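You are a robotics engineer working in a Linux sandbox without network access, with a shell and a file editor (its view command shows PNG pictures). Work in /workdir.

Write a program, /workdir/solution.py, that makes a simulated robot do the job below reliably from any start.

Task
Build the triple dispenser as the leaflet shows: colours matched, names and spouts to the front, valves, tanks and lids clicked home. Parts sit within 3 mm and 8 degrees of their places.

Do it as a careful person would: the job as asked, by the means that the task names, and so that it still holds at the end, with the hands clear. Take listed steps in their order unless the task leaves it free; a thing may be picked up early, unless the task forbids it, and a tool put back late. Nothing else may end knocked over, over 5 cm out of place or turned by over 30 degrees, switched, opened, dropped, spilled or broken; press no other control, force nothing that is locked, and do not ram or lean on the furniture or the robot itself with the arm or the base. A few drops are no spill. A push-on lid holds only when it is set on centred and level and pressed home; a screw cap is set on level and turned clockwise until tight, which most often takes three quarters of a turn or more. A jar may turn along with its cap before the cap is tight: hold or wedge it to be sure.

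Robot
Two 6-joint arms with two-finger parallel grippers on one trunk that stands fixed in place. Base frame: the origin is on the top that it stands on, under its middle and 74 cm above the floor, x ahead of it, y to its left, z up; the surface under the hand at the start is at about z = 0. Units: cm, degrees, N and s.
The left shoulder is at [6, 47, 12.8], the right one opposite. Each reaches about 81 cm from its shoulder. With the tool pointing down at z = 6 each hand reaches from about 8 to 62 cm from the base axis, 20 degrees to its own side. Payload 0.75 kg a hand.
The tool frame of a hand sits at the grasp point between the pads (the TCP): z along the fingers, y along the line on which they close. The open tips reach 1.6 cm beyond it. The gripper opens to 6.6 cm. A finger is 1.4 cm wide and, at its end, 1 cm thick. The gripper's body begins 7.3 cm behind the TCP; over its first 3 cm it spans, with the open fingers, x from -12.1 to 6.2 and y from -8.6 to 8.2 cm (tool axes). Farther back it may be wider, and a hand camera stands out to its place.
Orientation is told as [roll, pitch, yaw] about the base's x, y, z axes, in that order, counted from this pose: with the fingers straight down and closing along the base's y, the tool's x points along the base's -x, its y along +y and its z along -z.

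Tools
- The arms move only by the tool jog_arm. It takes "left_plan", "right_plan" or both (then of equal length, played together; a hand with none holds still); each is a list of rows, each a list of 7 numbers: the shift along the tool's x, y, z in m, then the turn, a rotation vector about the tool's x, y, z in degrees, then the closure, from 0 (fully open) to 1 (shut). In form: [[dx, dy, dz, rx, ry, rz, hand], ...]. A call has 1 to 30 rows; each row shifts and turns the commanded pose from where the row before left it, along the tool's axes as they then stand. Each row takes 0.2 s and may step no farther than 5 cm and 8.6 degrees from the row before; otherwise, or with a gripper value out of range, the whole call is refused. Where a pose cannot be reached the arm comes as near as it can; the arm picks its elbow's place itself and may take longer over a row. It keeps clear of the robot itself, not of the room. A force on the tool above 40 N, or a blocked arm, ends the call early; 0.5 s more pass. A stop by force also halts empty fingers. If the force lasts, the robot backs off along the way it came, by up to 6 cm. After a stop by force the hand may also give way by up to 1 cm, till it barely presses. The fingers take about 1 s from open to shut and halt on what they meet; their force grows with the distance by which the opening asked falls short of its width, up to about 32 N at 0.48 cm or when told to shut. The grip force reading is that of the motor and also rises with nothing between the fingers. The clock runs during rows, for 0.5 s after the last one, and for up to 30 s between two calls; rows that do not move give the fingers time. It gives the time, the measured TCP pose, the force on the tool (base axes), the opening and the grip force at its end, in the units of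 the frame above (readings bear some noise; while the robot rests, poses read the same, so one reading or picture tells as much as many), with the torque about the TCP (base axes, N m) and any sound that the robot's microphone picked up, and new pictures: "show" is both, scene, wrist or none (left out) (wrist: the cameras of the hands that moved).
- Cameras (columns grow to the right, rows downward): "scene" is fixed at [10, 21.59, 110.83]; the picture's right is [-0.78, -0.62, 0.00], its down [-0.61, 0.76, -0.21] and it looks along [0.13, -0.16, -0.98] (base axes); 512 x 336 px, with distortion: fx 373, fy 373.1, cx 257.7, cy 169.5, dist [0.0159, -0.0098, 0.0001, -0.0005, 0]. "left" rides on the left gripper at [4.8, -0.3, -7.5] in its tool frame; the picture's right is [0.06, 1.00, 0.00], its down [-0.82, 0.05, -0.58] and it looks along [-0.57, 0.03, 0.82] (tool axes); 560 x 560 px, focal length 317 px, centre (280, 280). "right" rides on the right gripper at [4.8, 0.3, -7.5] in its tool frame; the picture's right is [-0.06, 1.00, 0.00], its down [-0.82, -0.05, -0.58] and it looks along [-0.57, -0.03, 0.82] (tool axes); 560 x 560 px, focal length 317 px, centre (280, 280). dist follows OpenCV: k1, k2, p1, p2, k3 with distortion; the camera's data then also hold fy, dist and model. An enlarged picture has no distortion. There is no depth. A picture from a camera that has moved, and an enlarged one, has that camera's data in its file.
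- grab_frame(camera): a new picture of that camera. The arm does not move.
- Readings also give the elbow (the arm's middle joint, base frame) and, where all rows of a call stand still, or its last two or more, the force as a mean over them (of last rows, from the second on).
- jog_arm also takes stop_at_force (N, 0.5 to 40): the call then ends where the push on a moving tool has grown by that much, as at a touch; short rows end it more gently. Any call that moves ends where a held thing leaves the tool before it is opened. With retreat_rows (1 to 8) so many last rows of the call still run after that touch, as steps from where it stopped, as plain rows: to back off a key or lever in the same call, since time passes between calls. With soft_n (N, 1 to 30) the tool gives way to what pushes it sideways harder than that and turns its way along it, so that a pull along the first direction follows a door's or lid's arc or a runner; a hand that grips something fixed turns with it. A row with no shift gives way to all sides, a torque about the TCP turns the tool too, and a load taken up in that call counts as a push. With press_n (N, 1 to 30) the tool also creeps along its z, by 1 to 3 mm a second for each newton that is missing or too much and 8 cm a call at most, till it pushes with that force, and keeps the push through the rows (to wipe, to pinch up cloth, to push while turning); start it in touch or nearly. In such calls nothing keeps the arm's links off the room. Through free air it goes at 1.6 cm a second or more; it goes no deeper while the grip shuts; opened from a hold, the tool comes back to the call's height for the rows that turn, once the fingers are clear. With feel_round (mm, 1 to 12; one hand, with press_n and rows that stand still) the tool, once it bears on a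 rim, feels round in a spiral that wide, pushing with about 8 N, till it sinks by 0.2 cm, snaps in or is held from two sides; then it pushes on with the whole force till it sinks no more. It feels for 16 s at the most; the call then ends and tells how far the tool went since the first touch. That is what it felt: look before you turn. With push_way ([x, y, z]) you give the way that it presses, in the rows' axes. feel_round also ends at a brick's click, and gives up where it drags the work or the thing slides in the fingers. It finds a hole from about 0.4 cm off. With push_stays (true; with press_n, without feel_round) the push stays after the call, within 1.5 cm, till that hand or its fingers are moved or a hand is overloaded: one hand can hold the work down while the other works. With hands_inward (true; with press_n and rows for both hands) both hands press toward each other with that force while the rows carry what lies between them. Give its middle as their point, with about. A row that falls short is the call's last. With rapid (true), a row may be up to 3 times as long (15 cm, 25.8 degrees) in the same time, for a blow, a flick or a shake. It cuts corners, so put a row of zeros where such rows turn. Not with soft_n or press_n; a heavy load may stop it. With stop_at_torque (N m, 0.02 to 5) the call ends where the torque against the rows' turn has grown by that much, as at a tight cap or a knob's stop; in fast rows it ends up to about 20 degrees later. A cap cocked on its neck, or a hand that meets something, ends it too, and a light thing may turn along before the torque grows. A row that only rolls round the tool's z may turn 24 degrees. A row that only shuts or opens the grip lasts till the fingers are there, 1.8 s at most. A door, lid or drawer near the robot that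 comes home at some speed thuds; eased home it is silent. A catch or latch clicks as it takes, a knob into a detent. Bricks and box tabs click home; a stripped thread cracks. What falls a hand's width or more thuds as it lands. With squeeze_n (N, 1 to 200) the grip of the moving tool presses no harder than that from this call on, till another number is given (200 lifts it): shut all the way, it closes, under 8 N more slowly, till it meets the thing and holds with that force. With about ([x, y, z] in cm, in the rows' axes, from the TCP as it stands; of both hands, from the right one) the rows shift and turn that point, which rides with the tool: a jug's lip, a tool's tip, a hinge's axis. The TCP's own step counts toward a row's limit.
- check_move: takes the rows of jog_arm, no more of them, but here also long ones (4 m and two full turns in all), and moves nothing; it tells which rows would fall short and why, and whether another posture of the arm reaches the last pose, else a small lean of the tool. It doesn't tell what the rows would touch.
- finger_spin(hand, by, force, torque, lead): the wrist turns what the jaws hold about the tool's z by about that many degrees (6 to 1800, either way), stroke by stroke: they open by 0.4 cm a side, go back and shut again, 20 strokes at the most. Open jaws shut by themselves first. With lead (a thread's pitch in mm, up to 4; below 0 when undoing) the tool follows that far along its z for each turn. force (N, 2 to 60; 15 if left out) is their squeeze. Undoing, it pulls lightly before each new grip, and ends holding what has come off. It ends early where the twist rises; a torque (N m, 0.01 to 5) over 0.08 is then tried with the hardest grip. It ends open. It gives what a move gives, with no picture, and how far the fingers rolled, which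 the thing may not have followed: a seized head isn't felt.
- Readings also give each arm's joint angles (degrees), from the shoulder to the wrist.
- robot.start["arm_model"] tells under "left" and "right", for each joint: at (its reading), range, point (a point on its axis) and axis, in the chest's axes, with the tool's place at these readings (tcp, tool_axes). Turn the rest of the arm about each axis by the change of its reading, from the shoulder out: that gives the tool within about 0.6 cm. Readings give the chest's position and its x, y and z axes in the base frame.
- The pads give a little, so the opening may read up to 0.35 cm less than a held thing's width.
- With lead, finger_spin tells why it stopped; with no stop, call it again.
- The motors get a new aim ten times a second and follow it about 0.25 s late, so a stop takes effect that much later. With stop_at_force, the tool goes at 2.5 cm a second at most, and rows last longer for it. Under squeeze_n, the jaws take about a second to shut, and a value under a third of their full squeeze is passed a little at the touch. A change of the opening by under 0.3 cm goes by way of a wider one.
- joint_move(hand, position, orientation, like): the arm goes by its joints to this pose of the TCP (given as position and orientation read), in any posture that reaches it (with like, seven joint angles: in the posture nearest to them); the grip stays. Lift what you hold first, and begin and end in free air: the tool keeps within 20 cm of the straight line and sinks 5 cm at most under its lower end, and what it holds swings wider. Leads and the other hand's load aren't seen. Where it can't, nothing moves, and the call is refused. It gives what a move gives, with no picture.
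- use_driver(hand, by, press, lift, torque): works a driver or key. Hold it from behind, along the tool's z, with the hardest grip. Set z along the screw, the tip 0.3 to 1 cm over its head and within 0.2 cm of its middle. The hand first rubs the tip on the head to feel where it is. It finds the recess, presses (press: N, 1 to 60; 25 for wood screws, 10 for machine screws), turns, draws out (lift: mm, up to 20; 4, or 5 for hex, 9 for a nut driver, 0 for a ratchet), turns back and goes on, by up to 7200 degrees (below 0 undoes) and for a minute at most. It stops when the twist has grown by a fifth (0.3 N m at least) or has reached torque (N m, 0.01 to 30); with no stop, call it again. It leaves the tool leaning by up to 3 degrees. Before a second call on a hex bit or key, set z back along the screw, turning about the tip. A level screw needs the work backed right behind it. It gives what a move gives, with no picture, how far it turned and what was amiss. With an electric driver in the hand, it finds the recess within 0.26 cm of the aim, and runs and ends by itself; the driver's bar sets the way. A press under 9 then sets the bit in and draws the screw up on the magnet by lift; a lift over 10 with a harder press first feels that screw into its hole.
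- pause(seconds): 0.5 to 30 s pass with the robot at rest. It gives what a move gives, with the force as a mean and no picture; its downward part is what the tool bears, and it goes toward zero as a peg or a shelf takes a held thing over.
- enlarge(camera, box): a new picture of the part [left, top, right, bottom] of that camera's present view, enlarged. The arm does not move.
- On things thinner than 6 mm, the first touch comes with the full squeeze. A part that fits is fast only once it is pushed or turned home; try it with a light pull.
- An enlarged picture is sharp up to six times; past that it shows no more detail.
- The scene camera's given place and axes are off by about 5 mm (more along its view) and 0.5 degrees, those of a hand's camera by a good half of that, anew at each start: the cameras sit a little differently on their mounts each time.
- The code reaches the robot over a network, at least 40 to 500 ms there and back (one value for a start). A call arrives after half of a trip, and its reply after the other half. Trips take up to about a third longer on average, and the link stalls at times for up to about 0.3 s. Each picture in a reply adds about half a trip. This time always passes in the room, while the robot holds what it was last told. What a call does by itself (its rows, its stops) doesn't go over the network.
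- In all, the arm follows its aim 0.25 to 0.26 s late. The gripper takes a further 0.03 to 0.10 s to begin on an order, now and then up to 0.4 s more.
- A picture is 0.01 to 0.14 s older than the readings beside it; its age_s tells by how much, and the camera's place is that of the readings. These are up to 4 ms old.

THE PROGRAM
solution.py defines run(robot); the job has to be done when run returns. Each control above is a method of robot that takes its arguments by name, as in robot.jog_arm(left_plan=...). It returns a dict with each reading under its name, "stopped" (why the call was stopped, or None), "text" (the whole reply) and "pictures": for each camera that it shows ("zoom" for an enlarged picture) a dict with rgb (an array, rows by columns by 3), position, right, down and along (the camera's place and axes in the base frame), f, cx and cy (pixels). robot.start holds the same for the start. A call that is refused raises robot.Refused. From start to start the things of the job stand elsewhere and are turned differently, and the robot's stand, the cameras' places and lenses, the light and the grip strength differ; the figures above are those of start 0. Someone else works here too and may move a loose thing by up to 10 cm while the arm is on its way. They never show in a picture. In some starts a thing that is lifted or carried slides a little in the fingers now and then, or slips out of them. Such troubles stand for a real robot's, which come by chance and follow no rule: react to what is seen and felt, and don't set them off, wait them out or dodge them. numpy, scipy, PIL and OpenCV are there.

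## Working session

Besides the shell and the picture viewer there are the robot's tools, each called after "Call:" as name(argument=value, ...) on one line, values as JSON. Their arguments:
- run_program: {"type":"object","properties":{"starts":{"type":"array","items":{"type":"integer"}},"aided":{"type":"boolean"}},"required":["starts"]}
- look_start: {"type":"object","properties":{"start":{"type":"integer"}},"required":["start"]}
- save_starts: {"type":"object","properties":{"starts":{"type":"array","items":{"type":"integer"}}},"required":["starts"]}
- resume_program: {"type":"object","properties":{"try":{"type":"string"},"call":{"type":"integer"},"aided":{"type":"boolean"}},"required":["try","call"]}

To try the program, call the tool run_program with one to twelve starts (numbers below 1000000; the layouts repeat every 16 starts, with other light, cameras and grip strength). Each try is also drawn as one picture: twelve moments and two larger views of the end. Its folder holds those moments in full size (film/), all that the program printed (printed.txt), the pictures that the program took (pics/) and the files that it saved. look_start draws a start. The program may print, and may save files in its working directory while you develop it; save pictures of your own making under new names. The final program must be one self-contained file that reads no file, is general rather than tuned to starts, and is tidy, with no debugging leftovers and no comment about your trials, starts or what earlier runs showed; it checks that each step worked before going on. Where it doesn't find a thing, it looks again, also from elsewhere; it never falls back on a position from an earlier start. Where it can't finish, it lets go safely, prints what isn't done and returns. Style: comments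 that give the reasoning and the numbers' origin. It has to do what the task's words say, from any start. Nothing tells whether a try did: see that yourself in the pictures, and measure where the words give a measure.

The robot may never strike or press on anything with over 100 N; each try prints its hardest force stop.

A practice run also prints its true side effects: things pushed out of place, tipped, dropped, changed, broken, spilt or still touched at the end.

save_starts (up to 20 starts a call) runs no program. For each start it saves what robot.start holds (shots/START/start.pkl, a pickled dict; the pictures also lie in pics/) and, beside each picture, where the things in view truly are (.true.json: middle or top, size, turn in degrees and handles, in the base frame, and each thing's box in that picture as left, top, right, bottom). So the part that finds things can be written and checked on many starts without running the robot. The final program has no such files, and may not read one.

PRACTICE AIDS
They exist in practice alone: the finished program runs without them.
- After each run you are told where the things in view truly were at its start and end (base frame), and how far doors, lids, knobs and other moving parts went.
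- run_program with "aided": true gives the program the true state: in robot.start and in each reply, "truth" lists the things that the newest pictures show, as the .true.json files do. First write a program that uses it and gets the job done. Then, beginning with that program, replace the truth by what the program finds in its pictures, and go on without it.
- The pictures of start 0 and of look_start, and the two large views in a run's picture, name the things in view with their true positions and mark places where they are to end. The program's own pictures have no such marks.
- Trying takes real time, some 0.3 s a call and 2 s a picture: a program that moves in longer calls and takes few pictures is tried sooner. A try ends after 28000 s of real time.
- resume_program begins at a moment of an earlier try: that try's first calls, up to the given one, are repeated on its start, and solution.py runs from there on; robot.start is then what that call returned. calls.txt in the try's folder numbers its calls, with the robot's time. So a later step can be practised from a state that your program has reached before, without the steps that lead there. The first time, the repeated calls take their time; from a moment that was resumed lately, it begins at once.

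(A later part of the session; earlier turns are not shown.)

```bash
cd /workdir && cat src/50_eye.py
```

```text
# ---------------------------------------------------------------------------
# The hand cameras, tied to the calibration.
# ---------------------------------------------------------------------------

# What no model of a fixed thing gets right: shifts and turns of its fit.
MODEL_ERROR = spread(0.025, 0.025, 0.04, 0.15, 0.15, 0.08)


class Eye:
    """The camera on an arm's hand, with its latest picture."""

    def __init__(self, arm):
        self.arm, self.calibration = arm, arm.calibration
        picture = arm.robot.start["pictures"][arm.side]
        # The fingers fill the sides of a picture from row 205 down.
        self.white, self.tints = table_colour(picture["rgb"][:200].reshape(-1, 3)), []
        self.view = View(picture, self.white)
        self.find_mount()

    def receive(self, reply, name):
        picture = reply["pictures"][name]
        self.arm.ear.hear(reply)
        self.arm.is_read_at(picture_pose(picture) @ inv(self.arm.nominal_mount))
        return picture

    def look(self):
        picture = self.receive(self.arm.robot.grab_frame(camera=self.arm.side), self.arm.side)
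        self.balance(picture)
        self.view = View(picture, self.white)
        return self.view

    def balance(self, picture):
        """Exposure and cast differ from camera to camera, so colours are told relative to
        the table's. That is learnt from high views of the stretch before the leaflet."""
        camera = self.arm.camera()
        pixels = np.stack(np.meshgrid(np.arange(0, 560, 6), np.arange(0, 200, 6)), -1).reshape(-1, 2)
        rays = self.view.rays(pixels) @ camera[:3, :3].T
        ground = camera[:2, 3] + rays[:, :2] * camera[2, 3] / np.maximum(-rays[:, 2:], 0.01)
        columns, rows = pixels[(np.abs(ground - (28, 0)) < (18, 55)).all(1)].T
        if camera[2, 3] > 24 and len(rows) > len(pixels) / 2:
            self.tints.append(table_colour(picture["rgb"][rows, columns]))
            self.white = np.median(self.tints, 0)

    def zoom(self, point, radius):
        """An enlarged view of a ball round a point."""
        seen = apply(inv(self.arm.camera()), point)
        half = np.clip(self.view.f * radius / max(seen[2], 1), self.view.size[0] / 12, self.view.size[0] / 2 - 1)
        middle = np.clip(self.view.pixels(seen), half, self.view.size - half)
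        box = [int(round(value)) for value in (*(middle - half), *(middle + half))]
        return View(self.receive(self.arm.robot.enlarge(camera=self.arm.side, box=box), "zoom"), self.white)

    def find_mount(self):
        """The fingers' outline tells how the camera really sits on the hand."""
        rows = Calibration.MOUNT[self.arm.side]

        def expect():
            slopes = np.zeros((6, 40))
            slopes[:, rows] = -adjoint(self.arm.mount())
            return inv(self.arm.mount()), slopes

        pose, slopes = expect()
        fit = Fit(self.view, finger_solids(self.arm.opening), pose, slopes @ self.calibration.cov @ slopes.T,
                  reaches=(30, 22, 12, 6, 3, 3), step=3)
        if fit.support > 0.8:
            self.calibration.update(expect, fit, spread(0.02, 0.02, 0.03, 0.05, 0.05, 0.05))

    def fingers(self, margin=0.12):
        return [(solid, inv(self.arm.mount())) for solid in finger_solids(self.arm.opening, margin)]

    def scene(self, things):
        """These things as (solid, pose) in the camera's axes."""
        to_camera = inv(self.arm.camera())
        return [(solid, to_camera @ thing.pose) for thing in things for solid in thing.solids]

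    def carried(self, part):
        """The same for a part in this hand, whose pose is in the tool's axes."""
        return [(solid, inv(self.arm.mount()) @ part.pose) for solid in part.solids] if part else []

    def expectation(self, pose, on_base):
        """A function that predicts where the camera sees a pose, given in the
        dispenser's axes or the robot's, and how that depends on the calibration."""
        side = self.arm.side

        def expect():
            slopes = np.zeros((6, 40))
            world = self.calibration.base() @ pose if on_base else pose
            if on_base:
                slopes[:, Calibration.BASE] = adjoint(inv(world) @ frame(self.calibration.state[:3]))[:, [0, 1, 2, 5]]
            joints = -adjoint(inv(world) @ self.arm.pose()) @ jacobian(self.arm.true_joints(), side)
            slopes[:, Calibration.OFFSETS[side]] = slopes[:, Calibration.PLAY[side]] = joints
            slopes[:, Calibration.MOUNT[side]] = -adjoint(inv(world) @ self.arm.camera())
            return inv(self.arm.camera()) @ world, slopes

        return expect

    def fit(self, solids, expect, own, others, view=None):
        """Fits solids near where they are expected, searching as far as that is in doubt."""
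        view = view or self.view
        pose, slopes = expect()
        cov = 2 * slopes @ self.calibration.cov @ slopes.T + own
        corners = np.concatenate([solid.corners for solid in solids if solid.colour])
        seen = apply(pose, corners)
        corners = corners[view.inside(view.pixels(seen), -40) & (seen[:, 2] > 1)]
        changes = np.linalg.cholesky(cov).T
        moved = np.array([(view.pixels(apply(pose @ twist(change), corners)) - view.pixels(apply(pose, corners))).ravel()
                          for change in changes])
        reach = int(np.clip(2.5 * norm(moved) / max(len(corners), 1) ** 0.5, 5, 60))

        def fit_from(start):
            return Fit(view, solids, start, cov, others, reaches=(min(reach, 14), min(reach, 8), 5, 3, 3))

        fit = fit_from(view.align(solids, pose, others, reach)[0] if reach > 9 else pose)
        if fit.support < 0.7 and reach > 40 and fit.seen > 100:
            # So far off, a large thing is not only shifted but warped. It is sought
            # again from a grid of starts along the two ways that are most in doubt.
            ways = np.linalg.svd(moved, full_matrices=False)[0].T[:2] @ changes
            starts = [view.align(solids, pose @ twist(steps @ ways), others, 24)
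                      for steps in itertools.product(np.arange(-1.8, 1.9, 0.6), repeat=2)]
            starts.sort(key=lambda start: -start[1])
            fit = max([fit] + [fit_from(start) for start, _ in starts[:4]], key=lambda fit: fit.hits)
        return fit

    def find_dispenser(self):
        """Searches the picture, redrawn as from above, for the three coloured
        pairs of rims. Gives a score (near 3 for a clear view), pose and colour order."""
        per_cm, best = 2.5, (0.0, None, None)
        steps = np.arange(-34, 34, 1 / per_cm)
        across = np.abs(np.arange(-10, 11)) / per_cm
        for yaw in range(-24, 25, 4):
            ahead = shift(34, 0, 0) @ turn(z=yaw)
            columns = dict.fromkeys(COLOURS, 0.0)
            for x, z, (a, b) in ((0, DECK + SOCKET_RIM, (2.5, 2.5)), (SLOT_X, FLOOR + SLOT_RIM, (0.9, 2.9))):
                grid = np.stack(np.meshgrid(steps + x, steps, [z], indexing="ij"), -1)[:, :, 0]
                pixels = self.view.pixels(apply(inv(self.arm.camera()) @ ahead, grid))
                above = self.view.sample(pixels)
                off_rim = np.maximum(across[:, None] - a, across - b)
                near, far = np.exp(-(off_rim / 0.4) ** 2), np.exp(-off_rim ** 2)
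                for colour in COLOURS:
                    like = likeness(above, colour).clip(0, 1) * self.view.inside(pixels)
                    rim = cv2.filter2D(like, -1, near / near.sum() - far / far.sum())
                    columns[colour] = columns[colour] + np.sqrt(cv2.dilate(rim, None).clip(0))
            for order in itertools.permutations(COLOURS):
                total = sum(np.roll(columns[colour], round(k * PITCH * per_cm), 1) for colour, k in zip(order, (-1, 0, 1)))
                _, score, _, (j, i) = cv2.minMaxLoc(cv2.GaussianBlur(total, (0, 0), 1))
                if score > best[0]:
                    best = score, ahead @ shift(steps[i], steps[j]), order
        return best

    def leaflet_scores(self, poses):
        """For each pose, how much whiter the picture is inside the sheet's edges than outside."""
        across, up = np.linspace(-20, 20, 24), np.linspace(1, 20, 8)
        white = likeness(cv2.GaussianBlur(self.view.image, (0, 0), 1), "white").clip(0, 1.2)
        white[self.view.mask(self.fingers(0.4))] = np.nan
        sides = []
        for inset in (0.6, -0.6):
            edge = [(inset, y, 0) for y in across] + [(x, y, 0) for x in up for y in both(21 - inset)]
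            edge = np.c_[apply(turn(y=-60), edge), np.ones(len(edge))]
            pixels = self.view.pixels((edge @ (inv(self.arm.camera()) @ poses).transpose(0, 2, 1))[..., :3])
            columns, rows = np.moveaxis(np.round(pixels).astype(int).clip(0, self.view.size - 1), -1, 0)
            sides.append(np.where(self.view.inside(pixels), white[rows, columns], np.nan))
        return np.nansum((sides[0] - sides[1]).clip(-0.4, 0.4), 1)

    def spot(self, known):
        """The loose parts in the picture. `known` things are looked past."""
        view, camera = self.view, self.arm.camera()
        others = self.scene(known) + self.fingers()
        rays = view.rays(np.stack(np.meshgrid(*map(np.arange, view.size)), -1)) @ camera[:3, :3].T
        ground = camera[:3, 3] + rays * (camera[2, 3] - 2) / np.maximum(-rays[..., 2:], 0.01)
        # Past 60 degrees from the vertical, things hide each other and their places are too unsure.
        free = (-rays[..., 2] > 0.5 * norm(rays, axis=2)) & (np.abs(ground[..., :2] - (38, 0)) < (36, 70)).all(2)
        free &= ~view.mask(others, grow=2)
        smooth, found = cv2.GaussianBlur(view.image, (0, 0), 1), []
        for colour in (*COLOURS, "black", "white"):
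            like = likeness(smooth, colour)
            if colour == "white":
                like = like - cv2.morphologyEx(like, cv2.MORPH_OPEN, np.ones((25, 25), np.uint8))
            patches = (like > (0.55 if colour == "black" else 0.25)) & free
            for contour in cv2.findContours(patches.astype(np.uint8), cv2.RETR_EXTERNAL, cv2.CHAIN_APPROX_NONE)[0]:
                contour = contour if colour in COLOURS else cv2.convexHull(contour)
                if cv2.contourArea(contour) > 50:
                    blob = (cv2.drawContours(np.zeros(free.shape, np.uint8), [contour], 0, 1, -1) > 0) & free
                    match = blob.sum() > 50 and self.identify(blob, colour, float(np.median(like[blob])), free, others)
                    if match:
                        found.append(match)
                        free &= ~view.mask(self.scene([match]))
        return found

    def identify(self, blob, colour, depth_of_colour, free, others):
        """Tries each kind of part on a patch of colour. Gives the part that fits best, if any does."""
        view, camera, best = self.view, self.arm.camera(), (0, None)
        # The table shows through a tank, which leaves it little more than half the colour.
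        kinds = ["tank"] * (depth_of_colour < 0.9) + ["plate", "valve", "lid"] * (depth_of_colour > 0.6)
        kinds = {"white": ["strainer"], "black": ["seal"]}.get(colour, kinds)
        target = np.argwhere(blob).mean(0)[::-1]

        def on_table(pixel, height):
            ray = camera[:3, :3] @ view.rays(pixel)
            return (camera[:3, 3] - ray * (camera[2, 3] - height) / ray[2]) * (1, 1, 0)

        for kind in kinds:
            trials = []
            for yaw in range(0, {"plate": 180, "valve": 90}.get(kind, 1), 15):
                part = Thing(kind, colour, turn(z=yaw))
                height = part.middle()[2]
                part.pose[:3, 3] = on_table(target, height)
                for _ in range(3):
                    shape = view.mask(self.scene([part])[:1]) & free
                    moments = cv2.moments(shape.astype(np.uint8))
                    middle = np.array([moments["m10"], moments["m01"]]) / moments["m00"] if shape.any() else target
                    part.pose[:3, 3] += on_table(target, height) - on_table(middle, height)
                trials.append(((shape & blob).sum() / (shape | blob).sum(), part))
            overlap, part = max(trials, key=lambda trial: trial[0])
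            if overlap > 0.5:
                fit = self.fit(part.solids, self.expectation(part.pose, False), spread(0.4, 0.4, 0.05, 0.3, 0.3, 8), others)
                part.pose, part.evidence = camera @ fit.pose, fit.hits * fit.support * overlap ** 2
                score = overlap + fit.support
                if fit.support > 0.6 and fit.hits > 6 and score > best[0]:
                    best = score, part
        return best[1]

    def read_front(self, part, others):
        """Looks closely for a plate's name or a valve's spout. If the picture
        tells, turns the part's pose so that they face its front and returns True."""
        if part.kind == "plate" and abs(self.facing(part)) < 0.33:
            return False
        view = self.zoom(part.middle(), 6)
        others = self.scene(others) + self.fingers()
        fit = self.fit(part.solids, self.expectation(part.pose, False), spread(0.15, 0.15, 0.05, 0.3, 0.3, 3), others, view)
        if fit.support < 0.6:
            return False

        def visible(points, pose):
            """The pixels of those of the points that nothing hides."""
            seen = apply(pose, points)
            pixels = view.pixels(seen)
            depth = view.cast([(solid, pose) for solid in part.solids[:2]] + others, pixels)[1]
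            return pixels[view.inside(pixels) & (depth > seen[:, 2] - 0.1)]

        if part.kind == "plate":
            away = 0 if self.facing(part) > 0 else 180
            grid = [(-0.7, y, z) for y in np.linspace(-1.6, 1.6, 50) for z in np.linspace(1.1, 1.9, 12)]
            pixels = visible(grid, fit.pose @ turn(z=away))
            if len(pixels) < len(grid) / 2:
                return False
            # White letters lift the colour's weakest channel well above that of the bare face.
            weakest = view.sample(pixels[:, None]).min(2)
            lettered = (weakest > 1.5 * np.percentile(weakest, 20) + 0.03).mean()
            if 0.03 < lettered < 0.1:
                return False
            yaw = away if lettered >= 0.1 else away + 180
        else:
            # Polished metal mirrors light and dark in streaks, where the table is even.
            light = np.log(cv2.GaussianBlur(view.image.mean(2), (0, 0), 1.5) + 0.1)
            streaks = np.hypot(*np.gradient(light)) * view.f / fit.pose[2, 3]
            grid = [(x, y, 1.5) for x in np.linspace(-4.6, -3, 16) for y in np.linspace(-0.4, 0.4, 7)]
            shares = []
            for yaw in range(0, 360, 90):
                columns, rows = visible(grid, fit.pose @ turn(z=yaw)).astype(int).T
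                shares.append((streaks[rows, columns] > 1.0).mean() if len(rows) > 25 else np.nan)
            shares = np.array(shares)
            if (shares > 0.35).sum() != 1 or (shares > 0.2).sum() != 1:
                return False
            yaw = 90 * np.nanargmax(shares)
        part.pose, part.front_known = part.pose @ turn(z=yaw), True
        return True

    def facing(self, part):
        """The cosine between a part's front and the way to the camera."""
        way = self.arm.camera()[:3, 3] - part.middle()
        return -part.pose[:3, 0] @ way / norm(way)
```

```bash
cd /workdir && cat src/60_plan.py src/70_scene.py
```

```text
# ---------------------------------------------------------------------------
# Planning: where a hand fits, how it takes a part, and the way there.
# ---------------------------------------------------------------------------

TIP = 1.6          # the finger tips reach this far beyond the TCP


@functools.cache
def hand_points(opening):
    """Points all over the hand, in the tool's axes; the sizes come from the
    task's description and from pictures of the other hand."""
    def skin(xs, ys, zs, spacing):
        grid = np.stack(np.meshgrid(*[np.linspace(a, b, int(abs(b - a) / spacing) + 2) for a, b in (xs, ys, zs)]), -1)
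        keep = np.ones(grid.shape[:3], bool)
        keep[1:-1, 1:-1, 1:-1] = False
        return grid[keep]

    points = [skin(both(2.5), both(8.5), (-10.4, -7.4), 2.2),          # finger rail
              skin((4, 6.3), both(1.2), (-9.7, -7.4), 2),              # camera
              skin((-12.5, -6.5), both(2.7), (-14.5, -9.6), 2.5),      # block opposite the camera
              skin((-4.3, 3.5), both(3.5), (-23, -10.4), 3)]           # wrist
    for z in np.r_[np.arange(TIP, -2, -0.6), -3, -3.9, -4.7, -5.6, -6.5]:
        half, outer = (np.interp(-z, (-TIP, 1.5, 3, 3.9, 4.7, 7), sizes)
                       for sizes in ((0.7, 1.35, 2.1, 3, 3.1, 2.1), (1, 1.5, 2.1, 2.7, 3, 3)))
        points.append([(x, side * (opening / 2 + y), z) for x in (-half, 0, half) for y in (0.1, outer) for side in (-1, 1)])
    return np.concatenate(points)


class Room:
    """The things that an arm has to keep clear of. `guard` gives the added cost
    of a hand's pose for coming close to the robot itself."""

    FAR = 4.0

    def __init__(self, things, guard):
        self.solids, self.guard = [], guard
        for thing in things:
            for solid in thing.solids:
                corners, normals = apply(thing.pose, solid.corners), solid.planes[:, :3] @ thing.pose[:3, :3].T
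                self.solids.append((corners.min(0), corners.max(0), normals, solid.planes[:, 3] - normals @ thing.pose[:3, 3]))
        self.low, self.high = (np.array([solid[k] for solid in self.solids]) for k in (0, 1))

    def distance(self, points, radius=0.0):
        """How near balls round these points come to any thing, up to FAR."""
        least, margin = self.FAR, self.FAR + radius
        for k in np.flatnonzero(((points.max(0) > self.low - margin) & (points.min(0) < self.high + margin)).all(1)):
            low, high, normals, offsets = self.solids[k]
            near = points[((points > low - margin) & (points < high + margin)).all(1)]
            if len(near):
                least = min(least, (near @ normals.T + offsets).max(1).min() - radius)
        return least

    def clearance(self, q, side, points):
        """The least distance of the arm, with these points on its tool, from
        any thing, and the height of the lowest of the points."""
        _, shoulder, elbow, wrist, _, _, tool = links(q, side)
        points = apply(tool, points)
        limbs = np.r_[np.linspace(shoulder[:3, 3], elbow[:3, 3], 7)[4:], np.linspace(elbow[:3, 3], wrist[:3, 3], 8)]
        return np.array([min(self.distance(points), self.distance(limbs, 3.5)), points[:, 2].min()])


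def posture_cost(q):
    """How awkward a posture is, or infinity outside the range that is used:
    the joints' limits less a margin, with elbow and wrist kept well bent."""
    if q is None or (q < (-120, -90, 27, -110, 20, -169)).any() or (q > (120, 66, 165, 110, 120, 169)).any():
        return np.inf
    return max(0, 48 - q[2]) / 12 + max(0, 40 - q[4]) / 15 + max(0, abs(q[5]) - 150) / 15


# Carried things pass over the tallest loose part (8 cm), wherever it may have been moved.
CRUISE = 9.5


def ladder(room, side, pose, points):
    """The postures that lift the tool from a pose in steps of 1.5 cm, as far as there is room, each
    with the height of the tool's lowest point. Where it gets tight, the tool edges sideways."""
    rungs, needed = [], -np.inf
    for height in np.arange(0, 32, 1.5):
        best = -np.inf, None, None, None
        for step in ((0, 0), (0.6, 0), (-0.6, 0), (0, 0.6), (0, -0.6))[:5 if rungs else 1]:
            q = lifted(shift(*step) @ pose, height, side) if best[0] < 0.8 else None
            if q is not None and not (rungs and np.abs(q - rungs[-1][0]).max() > 40):
                gap, lowest = room.clearance(q, side, points)
                if gap > max(needed, best[0] + 0.1):
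                    best = gap, q, lowest, shift(*step) @ pose
        gap, q, lowest, pose = best
        if q is None:
            break
        needed = needed if rungs else min(gap - 0.25, 0.45)
        rungs.append((q, lowest))
    return rungs


def passable(room, side, postures, points, strict):
    """Whether the way through these postures keeps 1.8 cm from everything. Unless
    `strict`, it may begin and end with less, if that grows quickly from there."""
    way = np.concatenate([np.linspace(a, b, int(np.abs(b - a) @ (0.5, 0.5, 0.4, 0.2, 0.2, 0.1)) + 2)
                          for a, b in zip(postures, postures[1:])])
    needed = np.tile((1.8, CRUISE - 1), (len(way), 1))
    for k in () if strict else (0, len(way) - 1):
        growth = np.outer(np.abs(np.arange(len(way)) - k) - 2, (0.12, 0.3))
        needed = np.minimum(needed, room.clearance(way[k], side, points) + growth)
    return all((room.clearance(q, side, points) > least).all() for q, least in zip(way, needed))


# Shoulder, elbow, forearm roll and wrist of two high postures, 28 and 16 cm out.
DRAWN_IN = (-14, 88, 0, 105), (-36, 104, 0, 110)


def find_path(room, side, start, goal, points):
    """Joint waypoints from one pose to another: straight up, across, straight down. The crossing
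    is at the lowest height that leaves room all round; failing that, the arm draws in to turn."""
    ladders = [ladder(room, side, pose, points) for pose in (start, goal)]
    if not all(ladders):
        return None
    for drawn, strict, level in itertools.product((None, *DRAWN_IN), (True, False), np.arange(CRUISE, 34, 2.0)):
        tops = [next((k for k, (_, lowest) in enumerate(rungs) if lowest >= level), len(rungs) - 1) for rungs in ladders]
        up, down = ([q for q, _ in rungs[:top + 1]] for rungs, top in zip(ladders, tops))
        between = [np.r_[q[0], drawn, q[5]] for q in (up[-1], down[-1])] if drawn else []
        if passable(room, side, [up[-1], *between, down[-1]], points, strict):
            return up[:0:-2][::-1] + between + down[:0:-2] + down[:1]
    return None


# How each kind of part is taken: how far behind the tips it is pinched and how
# high the tips are on it. They stay above the rim or the tank that it goes into.
Hold = collections.namedtuple("Hold", "depth height")
HOLDS = {"plate": Hold(0.65, 1.1), "valve": Hold(1.0, 1.2), "seal": Hold(0.35, 0.22),
         "tank": Hold(1.2, 5.3), "strainer": Hold(0.45, 2.08), "lid": Hold(0.8, 0.55)}
# The hand's turns on a part that is not round, and their costs. A valve is taken by its sides,
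# clear of its push bar; a plate by its faces, or by its ends where the hand has to lean that way.
GRASP_YAWS = {"plate": {90: 0.0, 270: 0.0, 0: 2.0, 180: 2.0}, "valve": {0: 0.0, 180: 0.0}}
TILTS = (0, -8, 8, -16, 16, -24, 24, -32, 32, -40, 40)
HOVER = 4.0        # a hand waits this far above a place to look at it

Move = collections.namedtuple("Move", "cost side tilt grasp goal")
NO_MOVE = Move(np.inf, None, None, None, None)


def grasp(kind, yaw, tilt):
    """The tool's pose in the part's axes; the hand tilts about the closing line."""
    hold = HOLDS[kind]
    height = hold.height + hold.depth * np.cos(np.radians(tilt)) + 0.7 * abs(np.sin(np.radians(tilt)))
    return shift(z=height) @ turn(z=yaw) @ turn(y=tilt) @ DOWN @ shift(z=hold.depth - TIP)


def width(part, tool):
    """The part's width between the fingers of a tool posed in its axes."""
    return np.ptp(part.solids[0].corners @ tool[:3, 1])


def gape(part, tool):
    """How wide the fingers are before they take the part and after they let it go."""
    return round(min(width(part, tool) + 2.4, 6.6), 1)


def station_cost(room, side, pose, opening, limit=np.inf):
    """The cost of bringing the hand straight down to a pose, or infinity from
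    `limit` on. At the very end the tips are meant to come close to things."""
    points, cost, gap = hand_points(opening), 0.0, Room.FAR
    for height in (0, 1.1, HOVER):
        q = inverse(shift(z=height) @ pose, side)
        cost = max(cost, posture_cost(q))
        if cost + 2.5 * max(0, 1.3 - gap) >= limit:
            return np.inf
        distance, lowest = room.clearance(q, side, points)
        gap = min(gap, distance if height else apply(pose, points[points[:, 2] < -2.5])[:, 2].min() - 0.6)
        if min(gap, distance) < 0.15 or lowest < -0.1:
            return np.inf
    return cost + 2.5 * max(0, 1.3 - gap)


def best_move(room, part, pose, goal, sides=tuple(SHOULDERS)):
    """The best way for one hand to take a part from a pose to a goal. A round
    part may be taken, and set down, with the hand turned any way."""
    turns, best = GRASP_YAWS.get(part.kind, {None: 0.0}), NO_MOVE
    for tilt, side, turned in itertools.product(TILTS, sides, turns):
        cost = abs(tilt) / 12 + turns[turned] + 1.5 * part.failures[side, tilt]
        if cost < best.cost:
            options = [grasp(part.kind, yaw, tilt) for yaw in (range(0, 360, 20) if turned is None else [turned])]
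            opening = gape(part, options[0])
            setting, set_down = best_station(room, side, goal, options, opening, best.cost - cost)
            taking, taken = best_station(room, side, pose, options, opening, best.cost - cost - setting)
            if cost + setting + taking < best.cost:
                best = Move(cost + setting + taking, side, tilt, taken, goal @ set_down @ inv(taken))
    return best


def best_station(room, side, pose, grasps, opening, limit):
    """The least cost under `limit` of holding a part at a pose, and which of these grasps has it."""
    best = np.inf, None
    for option in sorted(grasps, key=lambda option: turn_cost(pose @ option, side)):
        cost = turn_cost(pose @ option, side)
        if cost < min(limit, best[0]):
            cost += station_cost(room, side, pose @ option, opening, min(limit, best[0]) - cost)
        if cost < min(limit, best[0]):
            cost += room.guard(side, pose @ option)
        if cost < min(limit, best[0]):
            best = cost, option
    return best


def turn_cost(tool, side):
    """Other things being equal, the camera faces the shoulder, so the wrist turns least."""
    outward = (tool[:3, 3] - SHOULDERS[side])[:2]
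    return 0.15 * (1 + tool[:2, 0] @ outward / norm(outward))


# Setting a part down on the way, and taking it anew, is worth this much awkwardness.
RELAY = 4.0


def best_relay(room, later, part, goal):
    """The move to a free place on the table from which a part best goes on to its
    goal, with the cost of both moves. `later` is the room as it will be by then."""
    first, second = best_move(room, part, part.pose, part.pose).side, best_move(later, part, goal, goal).side
    if not (first and second):
        return NO_MOVE

    def bother(place):
        """A rough guess: arms work best 28 to 50 cm from their shoulders, and with room round the part."""
        reaches = [norm(place - SHOULDERS[side][:2]) for side in (first, second)]
        gap = later.distance(np.array([[*place, 0.5], [*place, 5]]), 4.0)
        return sum(max(0, reach - 50, 56 - 2 * reach) / 4 for reach in reaches) + 0.6 * (Room.FAR - gap) + 99 * (gap < 0.8)

    places, best = [], NO_MOVE
    for place in sorted(map(np.array, itertools.product(np.arange(13, 49, 1.5), np.arange(-27, 45, 1.5))), key=bother):
        if len(places) >= (5 if best.side else 15) or bother(place) > 50:
            break
        if all(norm(place - other) > 3.5 for other in places):
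            places.append(place)
            x, y = place - SHOULDERS[second][:2]
            for yaw in range(0, 360, 90 if part.kind in GRASP_YAWS else 360):
                pose = shift(*place) @ turn(z=np.degrees(np.arctan2(y, x)) + yaw)
                onward = best_move(later, part, pose, goal, [second]).cost + RELAY
                move = best_move(room, part, part.pose, pose, [first]) if onward < best.cost else NO_MOVE
                if move.cost + onward < best.cost:
                    best = move._replace(cost=move.cost + onward)
    return best


# ---------------------------------------------------------------------------
# The workbench: what is where, and moving and looking among it.
# ---------------------------------------------------------------------------

STEPS = ("plate", "valve", "seal", "tank", "strainer", "lid")    # the leaflet's steps 2 to 7
PLAIN = {"seal": "black", "strainer": "white"}                   # these fit any column
MIRROR = {"left": 1, "right": -1}


def tool_at(x, y, z, yaw=0.0, tilt=0.0):
    return shift(x, y, z) @ turn(z=yaw) @ turn(y=tilt) @ DOWN


class Bench:
    def __init__(self, robot):
        self.calibration, self.ear = Calibration(), Ear()
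        self.arms = {side: Arm(robot, side, self.calibration, self.ear) for side in SHOULDERS}
        self.eyes = {side: Eye(arm) for side, arm in self.arms.items()}
        self.surroundings = [Thing("robot", None, np.eye(4), robot_solids())]
        self.columns = {}       # colour -> y in the dispenser's axes
        self.fitted = []        # parts on the dispenser, in its axes
        self.sightings = []     # all that ever looked like a part on the table
        self.loose = []         # those of them that are believed, the surest first
        self.held = None        # the part in a hand, in the tool's axes
        self.parked = set()
        self.guarded = {}

    def dispenser(self, parts, base=True):
        """The base with these fitted parts, as a list of one thing or none."""
        solids = base_solids(self.columns) if base and self.columns else []
        solids += [Solid(apply(part.pose, s.corners), s.colour, s.hole) for part in parts for s in part.solids]
        return [Thing("dispenser", None, self.calibration.base(), solids)] if solids else []

    def fixed(self):
        return self.surroundings + self.dispenser(self.fitted)

    def things(self, but=None):
        return self.fixed() + [part for part in self.loose if part is not but]

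    def room(self, but=None, more=()):
        return Room(self.things(but) + list(more), self.guard)

    def guard(self, side, pose):
        """Close to an arm's foot the robot is asked whether the hand may go there,
        and best with 0.7 cm to spare, since the aim runs ahead of the hand."""
        towards = (SHOULDERS[side] - pose[:3, 3]) * (1, 1, 0)
        points = apply(pose, hand_points(6.6))
        if norm(points[points[:, 2] < 12, :2] - SHOULDERS[side][:2], axis=1).min(initial=np.inf) > 14:
            return 0.0
        key = side, np.round(pose, 1).tobytes()
        if key not in self.guarded:
            self.guarded[key] = next((cost for spare, cost in ((0.7, 0.0), (0, 3.0))
                                      if self.arms[side].may_go(shift(*spare * towards / norm(towards)) @ pose)), np.inf)
        return self.guarded[key]

    def travel(self, side, goal):
        """Brings a hand to a pose by a clear way, with the other hand out of it."""
        for other in set(SHOULDERS) - {side} - self.parked:
            self.park(other)
        self.parked.discard(side)
        self.cross(side, goal)

    def park(self, side):
        self.cross(side, tool_at(27, 47 * MIRROR[side], 23))
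        self.parked.add(side)

    def cross(self, side, goal):
        arm = self.arms[side]
        points = hand_points(round(arm.opening, 1))
        if self.held:
            points = np.r_[points, apply(self.held.pose, self.held.corners[::3])]
        path = find_path(self.room(), side, arm.pose(), goal, points)
        if path is None:
            raise Trouble("there is no clear way")
        arm.follow([q - self.calibration.offsets(side) for q in path])

    def look_at(self, point, distance, sides, yaws=range(0, 360, 30), tilts=(0, -15, -30), dislike=lambda camera: 0.0):
        """Takes a picture with a point in the part of it that the fingers leave
        free, from the nearest vantage that suits. Gives the eye, or None."""
        room, best = self.room(), (np.inf, None, None)
        for side, yaw, tilt in itertools.product(sides, yaws, tilts):
            arm = self.arms[side]
            ray = self.eyes[side].view.rays(np.array([280.0, 115.0]))
            pose = tool_at(0, 0, 0, yaw, tilt)
            pose[:3, 3] = point - apply(pose @ arm.mount(), ray / norm(ray) * distance)
            q = inverse(pose, side)
            cost = posture_cost(q) + dislike(pose @ arm.mount())
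            if cost < best[0]:
                cost += np.abs(q - arm.q).max() / 150 + (side in self.parked)
                gap, lowest = room.clearance(q, side, hand_points(6.6))
                if cost < best[0] and gap > 2 and lowest > 4:
                    best = cost, side, pose
        _, side, pose = best
        if side:
            self.travel(side, pose)
            self.eyes[side].look()
        return self.eyes.get(side)

    def calibrate(self, eye, least=80, view=None):
        """Fits the dispenser in the eye's picture, and so learns where the hand
        truly is. Parts that have play in their places only hide other things."""
        fast = [part for part in self.fitted if SEATS[part.kind].clicks]
        slack = self.dispenser([part for part in self.fitted if part not in fast], base=False)
        others = eye.scene(self.loose + slack) + eye.fingers() + eye.carried(self.held)
        expect = eye.expectation(np.eye(4), True)
        fit = eye.fit(self.dispenser(fast)[0].solids, expect, MODEL_ERROR, others, view)
        good = fit.support > 0.55 and fit.hits >= least
        if good:
            self.calibration.update(expect, fit, MODEL_ERROR)
        return good

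    def find_dispenser(self):
        for side, x, y in (("left", 26, 11), ("left", 32, 2), ("left", 32, 24), ("right", 28, -12), ("left", 20, 18)):
            self.travel(side, tool_at(x, y, 26))
            eye = self.eyes[side]
            eye.look()
            score, pose, order = eye.find_dispenser()
            if score > 1.7:
                self.calibration.state[Calibration.BASE] = *pose[:3, 3], heading(pose)
                self.columns = dict(zip(order, (PITCH, 0.0, -PITCH)))
                if self.calibrate(eye, 200):
                    return eye
                self.columns = {}
        raise Trouble("the dispenser's base is not to be seen")

    def find_leaflet(self, eye):
        """It stands behind the dispenser and is about as tall as the hands are high."""
        poses = self.calibration.base() @ np.array([
            shift(x, y) @ turn(z=yaw) for yaw in range(-12, 13, 2) for x in np.arange(8, 32, 0.5) for y in range(-16, 17)])
        scores = eye.leaflet_scores(poses)
        middle = apply(self.calibration.base(), (20, 0, 0))
        for distance in (40, 46):
            eye = self.look_at(middle, distance, [eye.arm.side], yaws=(-30, 0, 30), tilts=(-30, -40),
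                               dislike=lambda camera: abs(camera[1, 3] - middle[1]) / 5) or eye
            scores += eye.leaflet_scores(poses)
            if scores.max() > 12:
                self.surroundings.append(Thing("leaflet", None, poses[scores.argmax()], leaflet_solids()))
                return

    def calibrate_arm(self, side):
        """Three views with the wrist turned differently tell the joints' offsets apart."""
        middle, good = apply(self.calibration.base(), (-4, 0, 2)), 0
        for yaw, distance in ((20, 28), (80, 24), (-40, 23), (50, 30), (-10, 26), (110, 28)):
            yaws = [-MIRROR[side] * (yaw + change) for change in (0, 15, 30)]
            eye = good < 3 and self.look_at(middle, distance, [side], yaws)
            good += bool(eye and self.calibrate(eye))
        if not good:
            raise Trouble(f"the {side} camera does not make out the base")

    def survey(self, side):
        """Looks over one side of the table in overlapping strips."""
        eye, middle = self.eyes[side], self.calibration.state[1] + 11 * MIRROR[side]
        outer = 40 * MIRROR[side]
        for x, y, z, tilt in ((18, middle, 28, 0), (29, middle, 28, 0), (36, middle, 25, -16),
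                              (42, outer, 27, -12), (32, outer, 30, 0), (20, outer * 0.85, 30, 0)):
            options = (tool_at(x, y + MIRROR[side] * more, z, 0, tilt) for more in range(0, 30, 3))
            pose = next((pose for pose in options if posture_cost(inverse(pose, side)) < 1.6), None)
            if pose is not None:
                self.travel(side, pose)
                eye.look()
                self.notice(eye)

    def notice(self, eye):
        """Adds the parts in the eye's picture to the sightings."""
        for seen in eye.spot(self.fixed()):
            part = next((part for part in self.sightings
                         if str(part) == str(seen) and norm(part.middle() - seen.middle()) < 2), None)
            if part is None:
                self.sightings.append(seen)
                part = seen
            else:
                if seen.evidence > min(part.evidence, 25):
                    part.shift_to(seen.pose)
                part.evidence = max(part.evidence, seen.evidence + 0.3 * min(part.evidence, seen.evidence))
            if not part.front_known and seen.evidence > 15:
                eye.read_front(part, self.things(but=part))
        self.believe()

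    def believe(self):
        """Keeps the surest sighting in each place. Stray patches of colour reach an
        evidence of about 14, so faint ones count only for parts that are still missing."""
        self.loose = []
        for part in sorted(self.sightings, key=lambda part: -part.evidence):
            wanted = (3 if part.kind in PLAIN else 1) - sum(str(other) == str(part) for other in self.fitted)
            missing = wanted > sum(str(other) == str(part) for other in self.loose)
            apart = all(norm((part.middle() - other.middle())[:2]) > 2.5 for other in self.loose)
            if apart and (missing or (wanted and part.evidence > 20)):
                self.loose.append(part)

    def forget(self, part):
        """Drops a part from the table, with all else that was seen in its place."""
        self.sightings = [other for other in self.sightings
                          if other is not part and (other in self.loose or norm((other.middle() - part.middle())[:2]) > 2.5)]
        self.believe()
```

```bash
cd /workdir && cat dev/full.py dev/e41.py build.py ed.py t3.py; cat resume.txt; df -h /workdir | tail -1; du -sh runs
```

```text
# ---- development logging ----
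import time, traceback
np.set_printoptions(precision=2, suppress=True, linewidth=190, floatmode='fixed')
DETAIL=open('detail.txt','w')
def log(*a): print(*a,file=DETAIL,flush=True)
class S: clock=0; n=0; ctx=None; quiet=0; calls=0; reply={}; truth=[]; note=[]
def bgr(view): return np.clip(view.image[:,:,::-1]*160,0,255).astype(np.uint8).copy()
def overlay(view,fit):
    im=bgr(view)
    for s in fit.solids:
        Q=apply(fit.pose,s.corners)
        if Q[:,2].min()>.3 and s.colour: cv2.polylines(im,[(cv2.convexHull(view.pixels(Q).astype(np.float32))*16).astype(np.int32)],True,(0,0,255),1,cv2.LINE_AA,4)
    for t,ok in zip(fit.targets,fit.on_edge): cv2.circle(im,tuple(int(round(a)) for a in t),1,(0,255,255) if ok else (255,0,255),-1)
    return im
def wrapm(cls,name):
    def deco(f):
        old=getattr(cls,name); setattr(cls,name,lambda self,*a,**k: f(old,self,*a,**k))
    return deco
FITS=[]
@wrapm(Fit,'__init__')
def _(old,self,*a,**k): old(self,*a,**k); FITS.append(self); del FITS[:-40]
def show(tag,f):
    S.n+=1; cv2.imwrite('o%03d.jpg'%S.n,overlay(f.view,f),[1,80]); log('      fit',S.n,tag,'c%d'%S.calls,f.seen,'%.2f'%f.support,f.change,np.sqrt(np.diag(f.cov))[:3])
class Proxy:
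    def __init__(s,r): s.r=r; s.start=r.start; s.Refused=r.Refused
    def __getattr__(s,n):
        def call(**k):
            r=getattr(s.r,n)(**k); S.calls+=1; S.truth=r.get('truth') or S.truth
            if 'clock' in r: S.clock=r['clock']; S.reply=r
            if r.get('heard'): log('   HEARD',r['heard'],'c%d'%S.calls); S.note.append(r['heard'])
            if n=='jog_arm' and (r['stopped'] or 'out of reach' in r['text']): log('   TEXT c%d'%S.calls,r['stopped'],re.findall('out of reach.*',r['text']))
            return r
        return call
@wrapm(Arm,'approach')
def _(old,self,goal,point,*a):
    S.ctx=goal,point; log('  approach',a,'from',-self.error(goal,point)); old(self,goal,point,*a)
@wrapm(Arm,'lower')
def _(old,self,goal,point,*a):
    S.ctx=goal,point; log('  lower',np.round(a,2),'from',-self.error(goal,point),'drag %.1f'%self.drag); r=old(self,goal,point,*a)
    if not r: log('  blocked')
    return r
@wrapm(Arm,'nudge')
def _(old,self,step):
    old(self,step); F=S.reply.get(self.side+'_mean force') or [0]
    log('    c%d'%(S.calls),-self.error(*S.ctx),'F',np.round(F,1),'step',step[:5])
@wrapm(Arm,'press')
def _(old,self,p,d,most):
    log('  press',most); r=old(self,p,d,most); log('  pressed',r)
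    if 'stuck' in d.__code__.co_freevars: S.note.append('wedge%d'%r)
    return r
@wrapm(Arm,'tap')
def _(old,self,goal,p,d,depths):
    log('  tap'); S.tap=1; S.ctx=goal,p; old(self,goal,p,d,depths); S.tap=0
@wrapm(Arm,'send')
def _(old,self,rows,**k):
    old(self,rows,**k)
    if getattr(S,'tap',0) and len(rows)>4: log('    push c%d'%S.calls,-self.error(*S.ctx)); S.note.append('.')
@wrapm(Hands,'seated')
def _(old,self,eye,part):
    r=old(self,eye,part)
    if part.kind!='plate': show('seated %s'%r,FITS[-1])
    if r is None or r>.6: S.lines[-1]+=' seat=%s'%(r and round(r,1))
    return r
@wrapm(View,'coverage')
def _(old,self,*a): r=old(self,*a); log('      coverage %.2f'%r); return r
@wrapm(Bench,'calibrate')
def _(old,self,*a): r=old(self,*a); show('base %s'%r,FITS[-1]); return r
@wrapm(Hands,'measure')
def _(old,self,eye,part,d):
    try: old(self,eye,part,d)
    finally: show('table',FITS[-1])
@wrapm(Hands,'measure_held')
def _(old,self,eye,*a,**k):
    p=self.held.pose; del FITS[:]; r=old(self,eye,*a,**k); show('held',FITS[0])
    if len(FITS)>1: show('sought',max(FITS[1:],key=lambda f:f.hits*f.support)); S.note.append('sought')
    log('      held moved',untwist(inv(pinch(self.held.kind))@self.held.pose@inv(p)@pinch(self.held.kind)),'w',eye.arm.opening,r); return r
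@wrapm(Hands,'sight')
def _(old,self,eye,*a):
    if not a: S.note.append('try')
    old(self,eye,*a)
@wrapm(Job,'look_round')
def _(old,self):
    old(self); print('base',self.calibration.state[:4],'n',len(self.loose),'least',round(self.loose[-1].evidence),'fronts?',sum(not p.front_known for p in self.loose),'t',S.clock)
    log('white',[e.white for e in self.eyes.values()],'leaflet',[t.pose[:2,3] for t in self.surroundings[1:]])
    for p in self.sightings: log(p,p.pose[:3,3],round(heading(p.pose)),round(p.evidence),p.front_known,p in self.loose)
@wrapm(Hands,'press_top')
def _(old,self,part,d): log(' = press_top',part,'c%d'%S.calls); S.note.append('TOP'+part.kind[0]); return old(self,part,d)
@wrapm(Hands,'press_below')
def _(old,self,part): log(' = press_below',part,'c%d'%S.calls); S.note.append('PINCH'+part.kind[0]); old(self,part)
@wrapm(Hands,'reach_over')
def _(old,self,*a): r=old(self,*a); log('  over',r[0].side,r[1],r[0].q); return r
@wrapm(Job,'secure')
def _(old,self,column):
    S.note=[]; u=self.unheard; old(self,column)
    if S.note: S.lines[-1]+=' | '+' '.join(S.note)+(' OWED' if self.doubts else '')+(' UNHEARD' if u!=self.unheard else ''); log('SECURED',S.lines[-1])
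S.lines=[]
@wrapm(Job,'carry')
def _(old,self,part,move,column=None):
    S.note=[]; t0=S.clock; log('\n==',part,part.pose[:2,3],move.side,'tilt',move.tilt,'cost %.1f'%move.cost,'->',column or move.goal[:2,3],'t%.0f c%d'%(S.clock,S.calls),inverse(move.goal@move.grasp,move.side))
    try: old(self,part,move,column)
    except Trouble as e: log('TROUBLE',e,S.note); S.lines.append('%s %s%d TROUBLE c%d %s'%(part,move.side[0],move.tilt,S.calls,' '.join(S.note))); raise
    n=S.note.count('try')
    line='%s %s%d%s %s'%((part.colour[0]+'.' if part.kind not in PLAIN else '')+part.kind[:3],move.side[0],move.tilt,' x%d'%n if n>1 else '' if column else ' relay',' '.join(n for n in S.note if n!='try'))
    S.lines.append(line.strip()); log('DONE',line)
import pickle,sys,types
sys.modules['sol']=types.ModuleType('sol')
for _c in (Job,Ear,Arm,Eye,View,Thing,Solid,Calibration): _c.__module__='sol'; setattr(sys.modules['sol'],_c.__name__,_c)
class Pk(pickle.Pickler):
    def persistent_id(s,o): return 'robot' if isinstance(o,Proxy) else 'img' if isinstance(o,np.ndarray) and o.ndim==3 and o.shape[0]>300 else None
class Un(pickle.Unpickler):
    def persistent_load(s,k): return s.robot if k=='robot' else np.ones((560,560,3),np.float32)
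@wrapm(Job,'advance')
def _(old,self,kind):
    if len(self.open_columns(kind))==3:
        p,self.pops=self.pops,None
        with open('state_%s.pkl'%kind,'wb') as f: Pk(f).dump((self,S.calls))
        self.pops=p
        log('SNAPSHOT',kind,S.calls)
    old(self,kind)
def run(robot):
    resumed=robot.start.get('clock')!=0
    if resumed:
        u=Un(open(open('/workdir/resume.txt').read().strip(),'rb')); u.robot=Proxy(robot); job,S.calls=u.load(); job.look_round=lambda:None; job.pops=job.ear.listen('pop')
    else: job=Job(Proxy(robot))
    try:
        try: job.build()
        except (Trouble, robot.Refused) as trouble: print(f"Giving up: {trouble}.")
        job.finish()
    except Exception as e:
        log(traceback.format_exc()); print('CRASH',repr(e)[:200])
    print('; '.join(S.lines)); print('owed',job.clicks_owed(),'cpu %.0f'%time.process_time())

def run(robot):
    global SOFT_GRIP
    u=Un(open(open('/workdir/resume.txt').read().strip(),'rb')); u.robot=Proxy(robot); job,S.calls=u.load(); job.pops=job.ear.listen('pop')
    secure=Job.secure; Job.secure=lambda s,c:None; Job.settle=lambda s,p:None
    job.persist(lambda: job.advance('tank'), lambda: not job.open_columns('tank'), 8)
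    print('before',job.ear.sounds)
    Job.secure=secure
    og=Arm.grip; op=Arm.press
    def grip(s,*a): og(s,*a); S.note.append('g%.1f'%s.opening)
    Arm.grip=grip
    for part,sq in zip([p for p in job.fitted if p.kind=='tank'],(3,6,6)):
        SOFT_GRIP=sq; S.note=[]; c=S.calls; job.press_below(part); print(part,sq,S.note,S.calls-c)
        if job.pops():
            S.note=[]; job.press_below([p for p in job.fitted if p.column==part.column][1]); print('  valve',S.note); job.pops=job.ear.listen('pop')
    job.doubts={}; SOFT_GRIP=6
    for kind in ('strainer','lid'): job.persist(lambda: job.advance(kind), lambda: not job.open_columns(kind), 8)
    print('; '.join(S.lines))
    for part in [p for p in job.fitted if p.kind=='tank']:
        S.note=[]; c=S.calls; job.press_below(part); print(part,S.note,S.calls-c); part.failures.clear()
        S.lines=['']; job.secure(part.column); print(S.lines)
    job.finish()
import glob,sys
# usage: build.py [dev script] : src/*.py (without 9x files when a dev script is given) -> solution.py
files=sorted(glob.glob('/workdir/src/*.py'))
if len(sys.argv)>1: files=[f for f in files if not f.split('/')[-1].startswith('99')]+sys.argv[1:]
open('/workdir/solution.py','w').write(''.join(open(f).read() for f in files))
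compile(open('/workdir/solution.py').read(),'solution.py','exec')
def sub(f,a,b):
    f='/workdir/'+f; s=open(f).read(); assert s.count(a)==1,(f,s.count(a),a); open(f,'w').write(s.replace(a,b))
def between(f,a,b,new):
    f='/workdir/'+f; s=open(f).read(); assert s.count(a)==1,(f,s.count(a),a); i=s.index(a); j=s.index(b,i) if b else len(s); open(f,'w').write(s[:i]+new+s[j:])
import sys
exec(open('/workdir/solution.py').read())
def load(path):
    u=Un(open(path,'rb')); u.robot=None; return u.load()[0]
job=load(sys.argv[1])
job.guard=lambda s,p:0.0
for c in job.columns:
    t=Thing('lid',c,job.seat('lid',c)); t.column=c; job.fitted.append(t)
job.loose=[]
room=job.room()
for part in [p for p in job.fitted if p.kind=='tank']:
  for h,op in ((2.2,6.6),(0.9,6.6),(0.9,6.0)):
    point=pinch('tank')[:3,3]; out=[]
    for tilt in (-32,-40,-48,-56,-64):
        o=shift(0,0,h)@turn(y=tilt)@DOWN@shift(*-point); pose=shift(z=.6)@job.calibration.base()@job.seat("tank",part.column)@o
        q=inverse(pose,'left'); out.append('%d: %.1f/%.2f/%.1f'%(tilt,posture_cost(q),room.clearance(q,'left',hand_points(op))[0],station_cost(room,'left',pose,op)))
    print(part,h,op,out)
/workdir/runs/041_start124/state_tank.pkl
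/dev/vda        252G  3.9G   78G   5% /
2.5G	runs
```

```bash
cd /workdir && cp -r src src_v4 && grep -n "^==" runs/043_start125/detail.txt | head -5; awk '/^== orange plate/,/DONE/' runs/043_start125/detail.txt | cut -c1-200; cat runs/043_start125/printed.txt | cut -c1-600
```

```text
32:== orange plate [ 46.45 -26.33] right tilt 0 cost 0.1 -> orange t101 c48 [ 66.65  40.81  65.32   0.00  73.87 -23.66]
77:== blue plate [43.12 13.78] left tilt 0 cost 1.3 -> blue t164 c80 [-53.38  10.15 116.79   0.00  53.06  36.43]
118:== green plate [ 56.23 -18.59] right tilt -8 cost 4.9 -> [17.50 -4.50] t219 c112 [78.32 22.73 98.60 -8.84 55.69 70.52]
145:== green plate [17.57 -4.39] left tilt 0 cost 0.2 -> green t267 c137 [-60.34  21.30  99.44   0.00  59.26  29.30]
181:== blue valve [24.52 47.61] left tilt 0 cost 0.0 -> blue t316 c167 [-43.14  17.44 100.58   0.00  61.98 -43.53]
== orange plate [ 46.45 -26.33] right tilt 0 cost 0.1 -> orange t101 c48 [ 66.65  40.81  65.32   0.00  73.87 -23.66]
      fit 8 table c50 56 1.00 [ 0.01 -0.00  0.01 -0.01  0.00  0.04] [0.02 0.03 0.10]
      fit 9 table c52 72 1.00 [-0.01 -0.01  0.01 -0.03 -0.04 -0.04] [0.02 0.02 0.05]
  approach (0.6,) from [-0.16 -0.09  3.79 -0.23  0.37 -0.14]
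    c53 [-0.02 -0.04  2.98 -0.14  0.05  0.16] F [0.70 0.80 2.20] step [ 0.06  0.68  0.54  0.01 -1.45]
    c54 [-0.02 -0.03  2.21 -0.16  0.03  0.19] F [1.30 0.40 2.40] step [-0.00  0.63  0.62  0.06 -1.30]
    c55 [ 0.00 -0.04  1.33 -0.13  0.09  0.12] F [1.20 0.40 2.20] step [-0.00  0.65  0.61  0.05 -1.31]
    c56 [-0.01 -0.01  0.65 -0.16  0.08  0.06] F [1.30 0.00 2.20] step [-0.00  0.59  0.57  0.08 -1.23]
  lower [0.05 0.60 0.60] from [-0.01 -0.01  0.65 -0.16  0.08  0.06] drag 2.4
    c57 [-0.02  0.04 -0.00  0.17 -0.09 -0.29] F [1.00 0.40 2.00] step [-0.00  0.49  0.44  0.01 -0.99]
      fit 10 held c60 81 0.80 [ 0.01  0.05 -0.03  0.20 -0.09  0.14] [0.02 0.02 0.03]
      held moved [-0.04 -0.01  0.03  0.09 -0.20 -0.14] w 1.3 True
      fit 11 base True c62 241 0.89 [-0.03  0.00 -0.08 -0.45  0.07 -0.30] [0.01 0.01 0.05]
      fit 12 held c62 74 0.46 [ 0.00 -0.02  0.03  0.00 -0.06 -0.00] [0.02 0.02 0.03]
      fit 13 sought c62 84 0.71 [-0.05 -0.09  0.72 -0.27  0.16  0.51] [0.03 0.02 0.02]
      held moved [ 0.69  0.05 -0.72 -0.16  0.27 -0.51] w 1.3 True
      fit 14 base True c65 234 0.91 [ 0.04  0.06  0.01 -0.13 -0.02 -0.04] [0.01 0.01 0.05]
      fit 15 held c65 82 0.62 [ 0.00 -0.04  0.05 -1.19 -0.02  0.01] [0.03 0.03 0.03]
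      held moved [ 0.02 -0.00 -0.04  0.04  1.19 -0.01] w 1.3 True
  approach (1.8,) from [-0.02  0.13  4.09 -1.03 -0.08 -0.12]
    c66 [ 0.08 -0.10  3.35 -0.90  0.03 -0.26] F [0.40 1.40 1.80] step [-0.23  0.13  1.98 -0.13 -1.49]
    c67 [ 0.08 -0.02  2.60 -0.50 -0.10 -0.26] F [0.40 1.30 2.00] step [-0.00  0.15  1.25  0.22 -1.77]
    c68 [ 0.05 -0.05  1.79 -0.50 -0.02 -0.34] F [0.40 1.40 1.90] step [-0.00  0.20  1.19  0.17 -1.61]
      fit 16 base True c69 163 0.98 [-0.02 -0.01  0.01 -0.09  0.15  0.00] [0.01 0.01 0.07]
      fit 17 held c69 126 0.53 [-0.03  0.04 -0.05  1.45 -0.27 -0.46] [0.03 0.03 0.04]
      fit 18 sought c69 153 0.78 [ 0.04  0.21 -0.15  7.18  0.05 -0.67] [0.03 0.02 0.02]
      held moved [-0.69 -0.04  0.70 -0.08 -0.18  0.68] w 1.3 True
  lower [0.70 0.37 0.60] from [ 0.05  0.68  1.05 -0.41 -0.05 -0.93] drag 2.0
    c70 [ 0.06  0.60  0.71 -0.21 -0.05 -0.76] F [ 2.30  7.40 10.10] step [ 0.00  0.08  0.51 -0.34  0.26]
    c71 [ 0.07  0.58  0.71 -0.30 -0.05 -0.65] F [ 2.40  7.60 10.10] step [ 0.00 -0.01 -0.01 -0.00  0.02]
  blocked
  press 12
    c72 [ 0.04  0.51  0.69 -0.40 -0.05 -0.65] F [0.40 0.40 6.80] step [ 0.00  0.20  0.16 -0.00 -0.07]
    c73 [ 0.03  0.45  0.64 -0.40 -0.06 -0.66] F [ 2.80  6.70 12.90] step [ 0.00  0.20  0.16 -0.00 -0.07]
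    c74 [ 0.03  0.43  0.64 -0.50 -0.05 -0.65] F [-0.40 -0.60  8.70] step [ 0.00  0.20  0.16 -0.00 -0.07]
    c75 [ 0.01  0.32  0.54 -0.60 -0.06 -0.67] F [ 2.80  5.80 12.80] step [ 0.00  0.20  0.16 -0.00 -0.07]
  pressed True
  lower [0.08 0.40] from [ 0.01  0.32  0.54 -0.60 -0.06 -0.67] drag 2.0
    c76 [ 0.02  0.30  0.41 -0.60 -0.06 -0.68] F [ 0.60  0.30 13.00] step [ 0.00  0.25  0.34 -0.00 -0.58]
    c77 [ 0.01  0.28  0.41 -0.70 -0.06 -0.67] F [-0.50 -2.00 10.30] step [ 0.00 -0.17 -0.22  0.00  0.39]
  blocked
DONE o.pla r0 x2 sought sought wedge1
base [36.15 10.18 -0.02  0.31] n 18 least 14 fronts? 0 t 101.0
The dispenser is built.
o.pla r0 x2 sought sought wedge1; b.pla l0 wedge0; g.pla r-8 relay; g.pla l0; b.val l0 snap; g.val l0 snap; o.val l0 snap; sea l0; sea l0; sea r-24 wedge1; b.tan l0 | TOPt snap .; g.tan l0 | TOPt snap, pop . PINCHv snap; o.tan l-8 | TOPt . . snap, pop . PINCHv snap; str l-8; str r-16; str r-40; o.lid r-16 | TOPl . snap .; g.lid r-40 | TOPl snap .; b.lid l-32 | TOPl . snap .
owed 0 cpu 184
```

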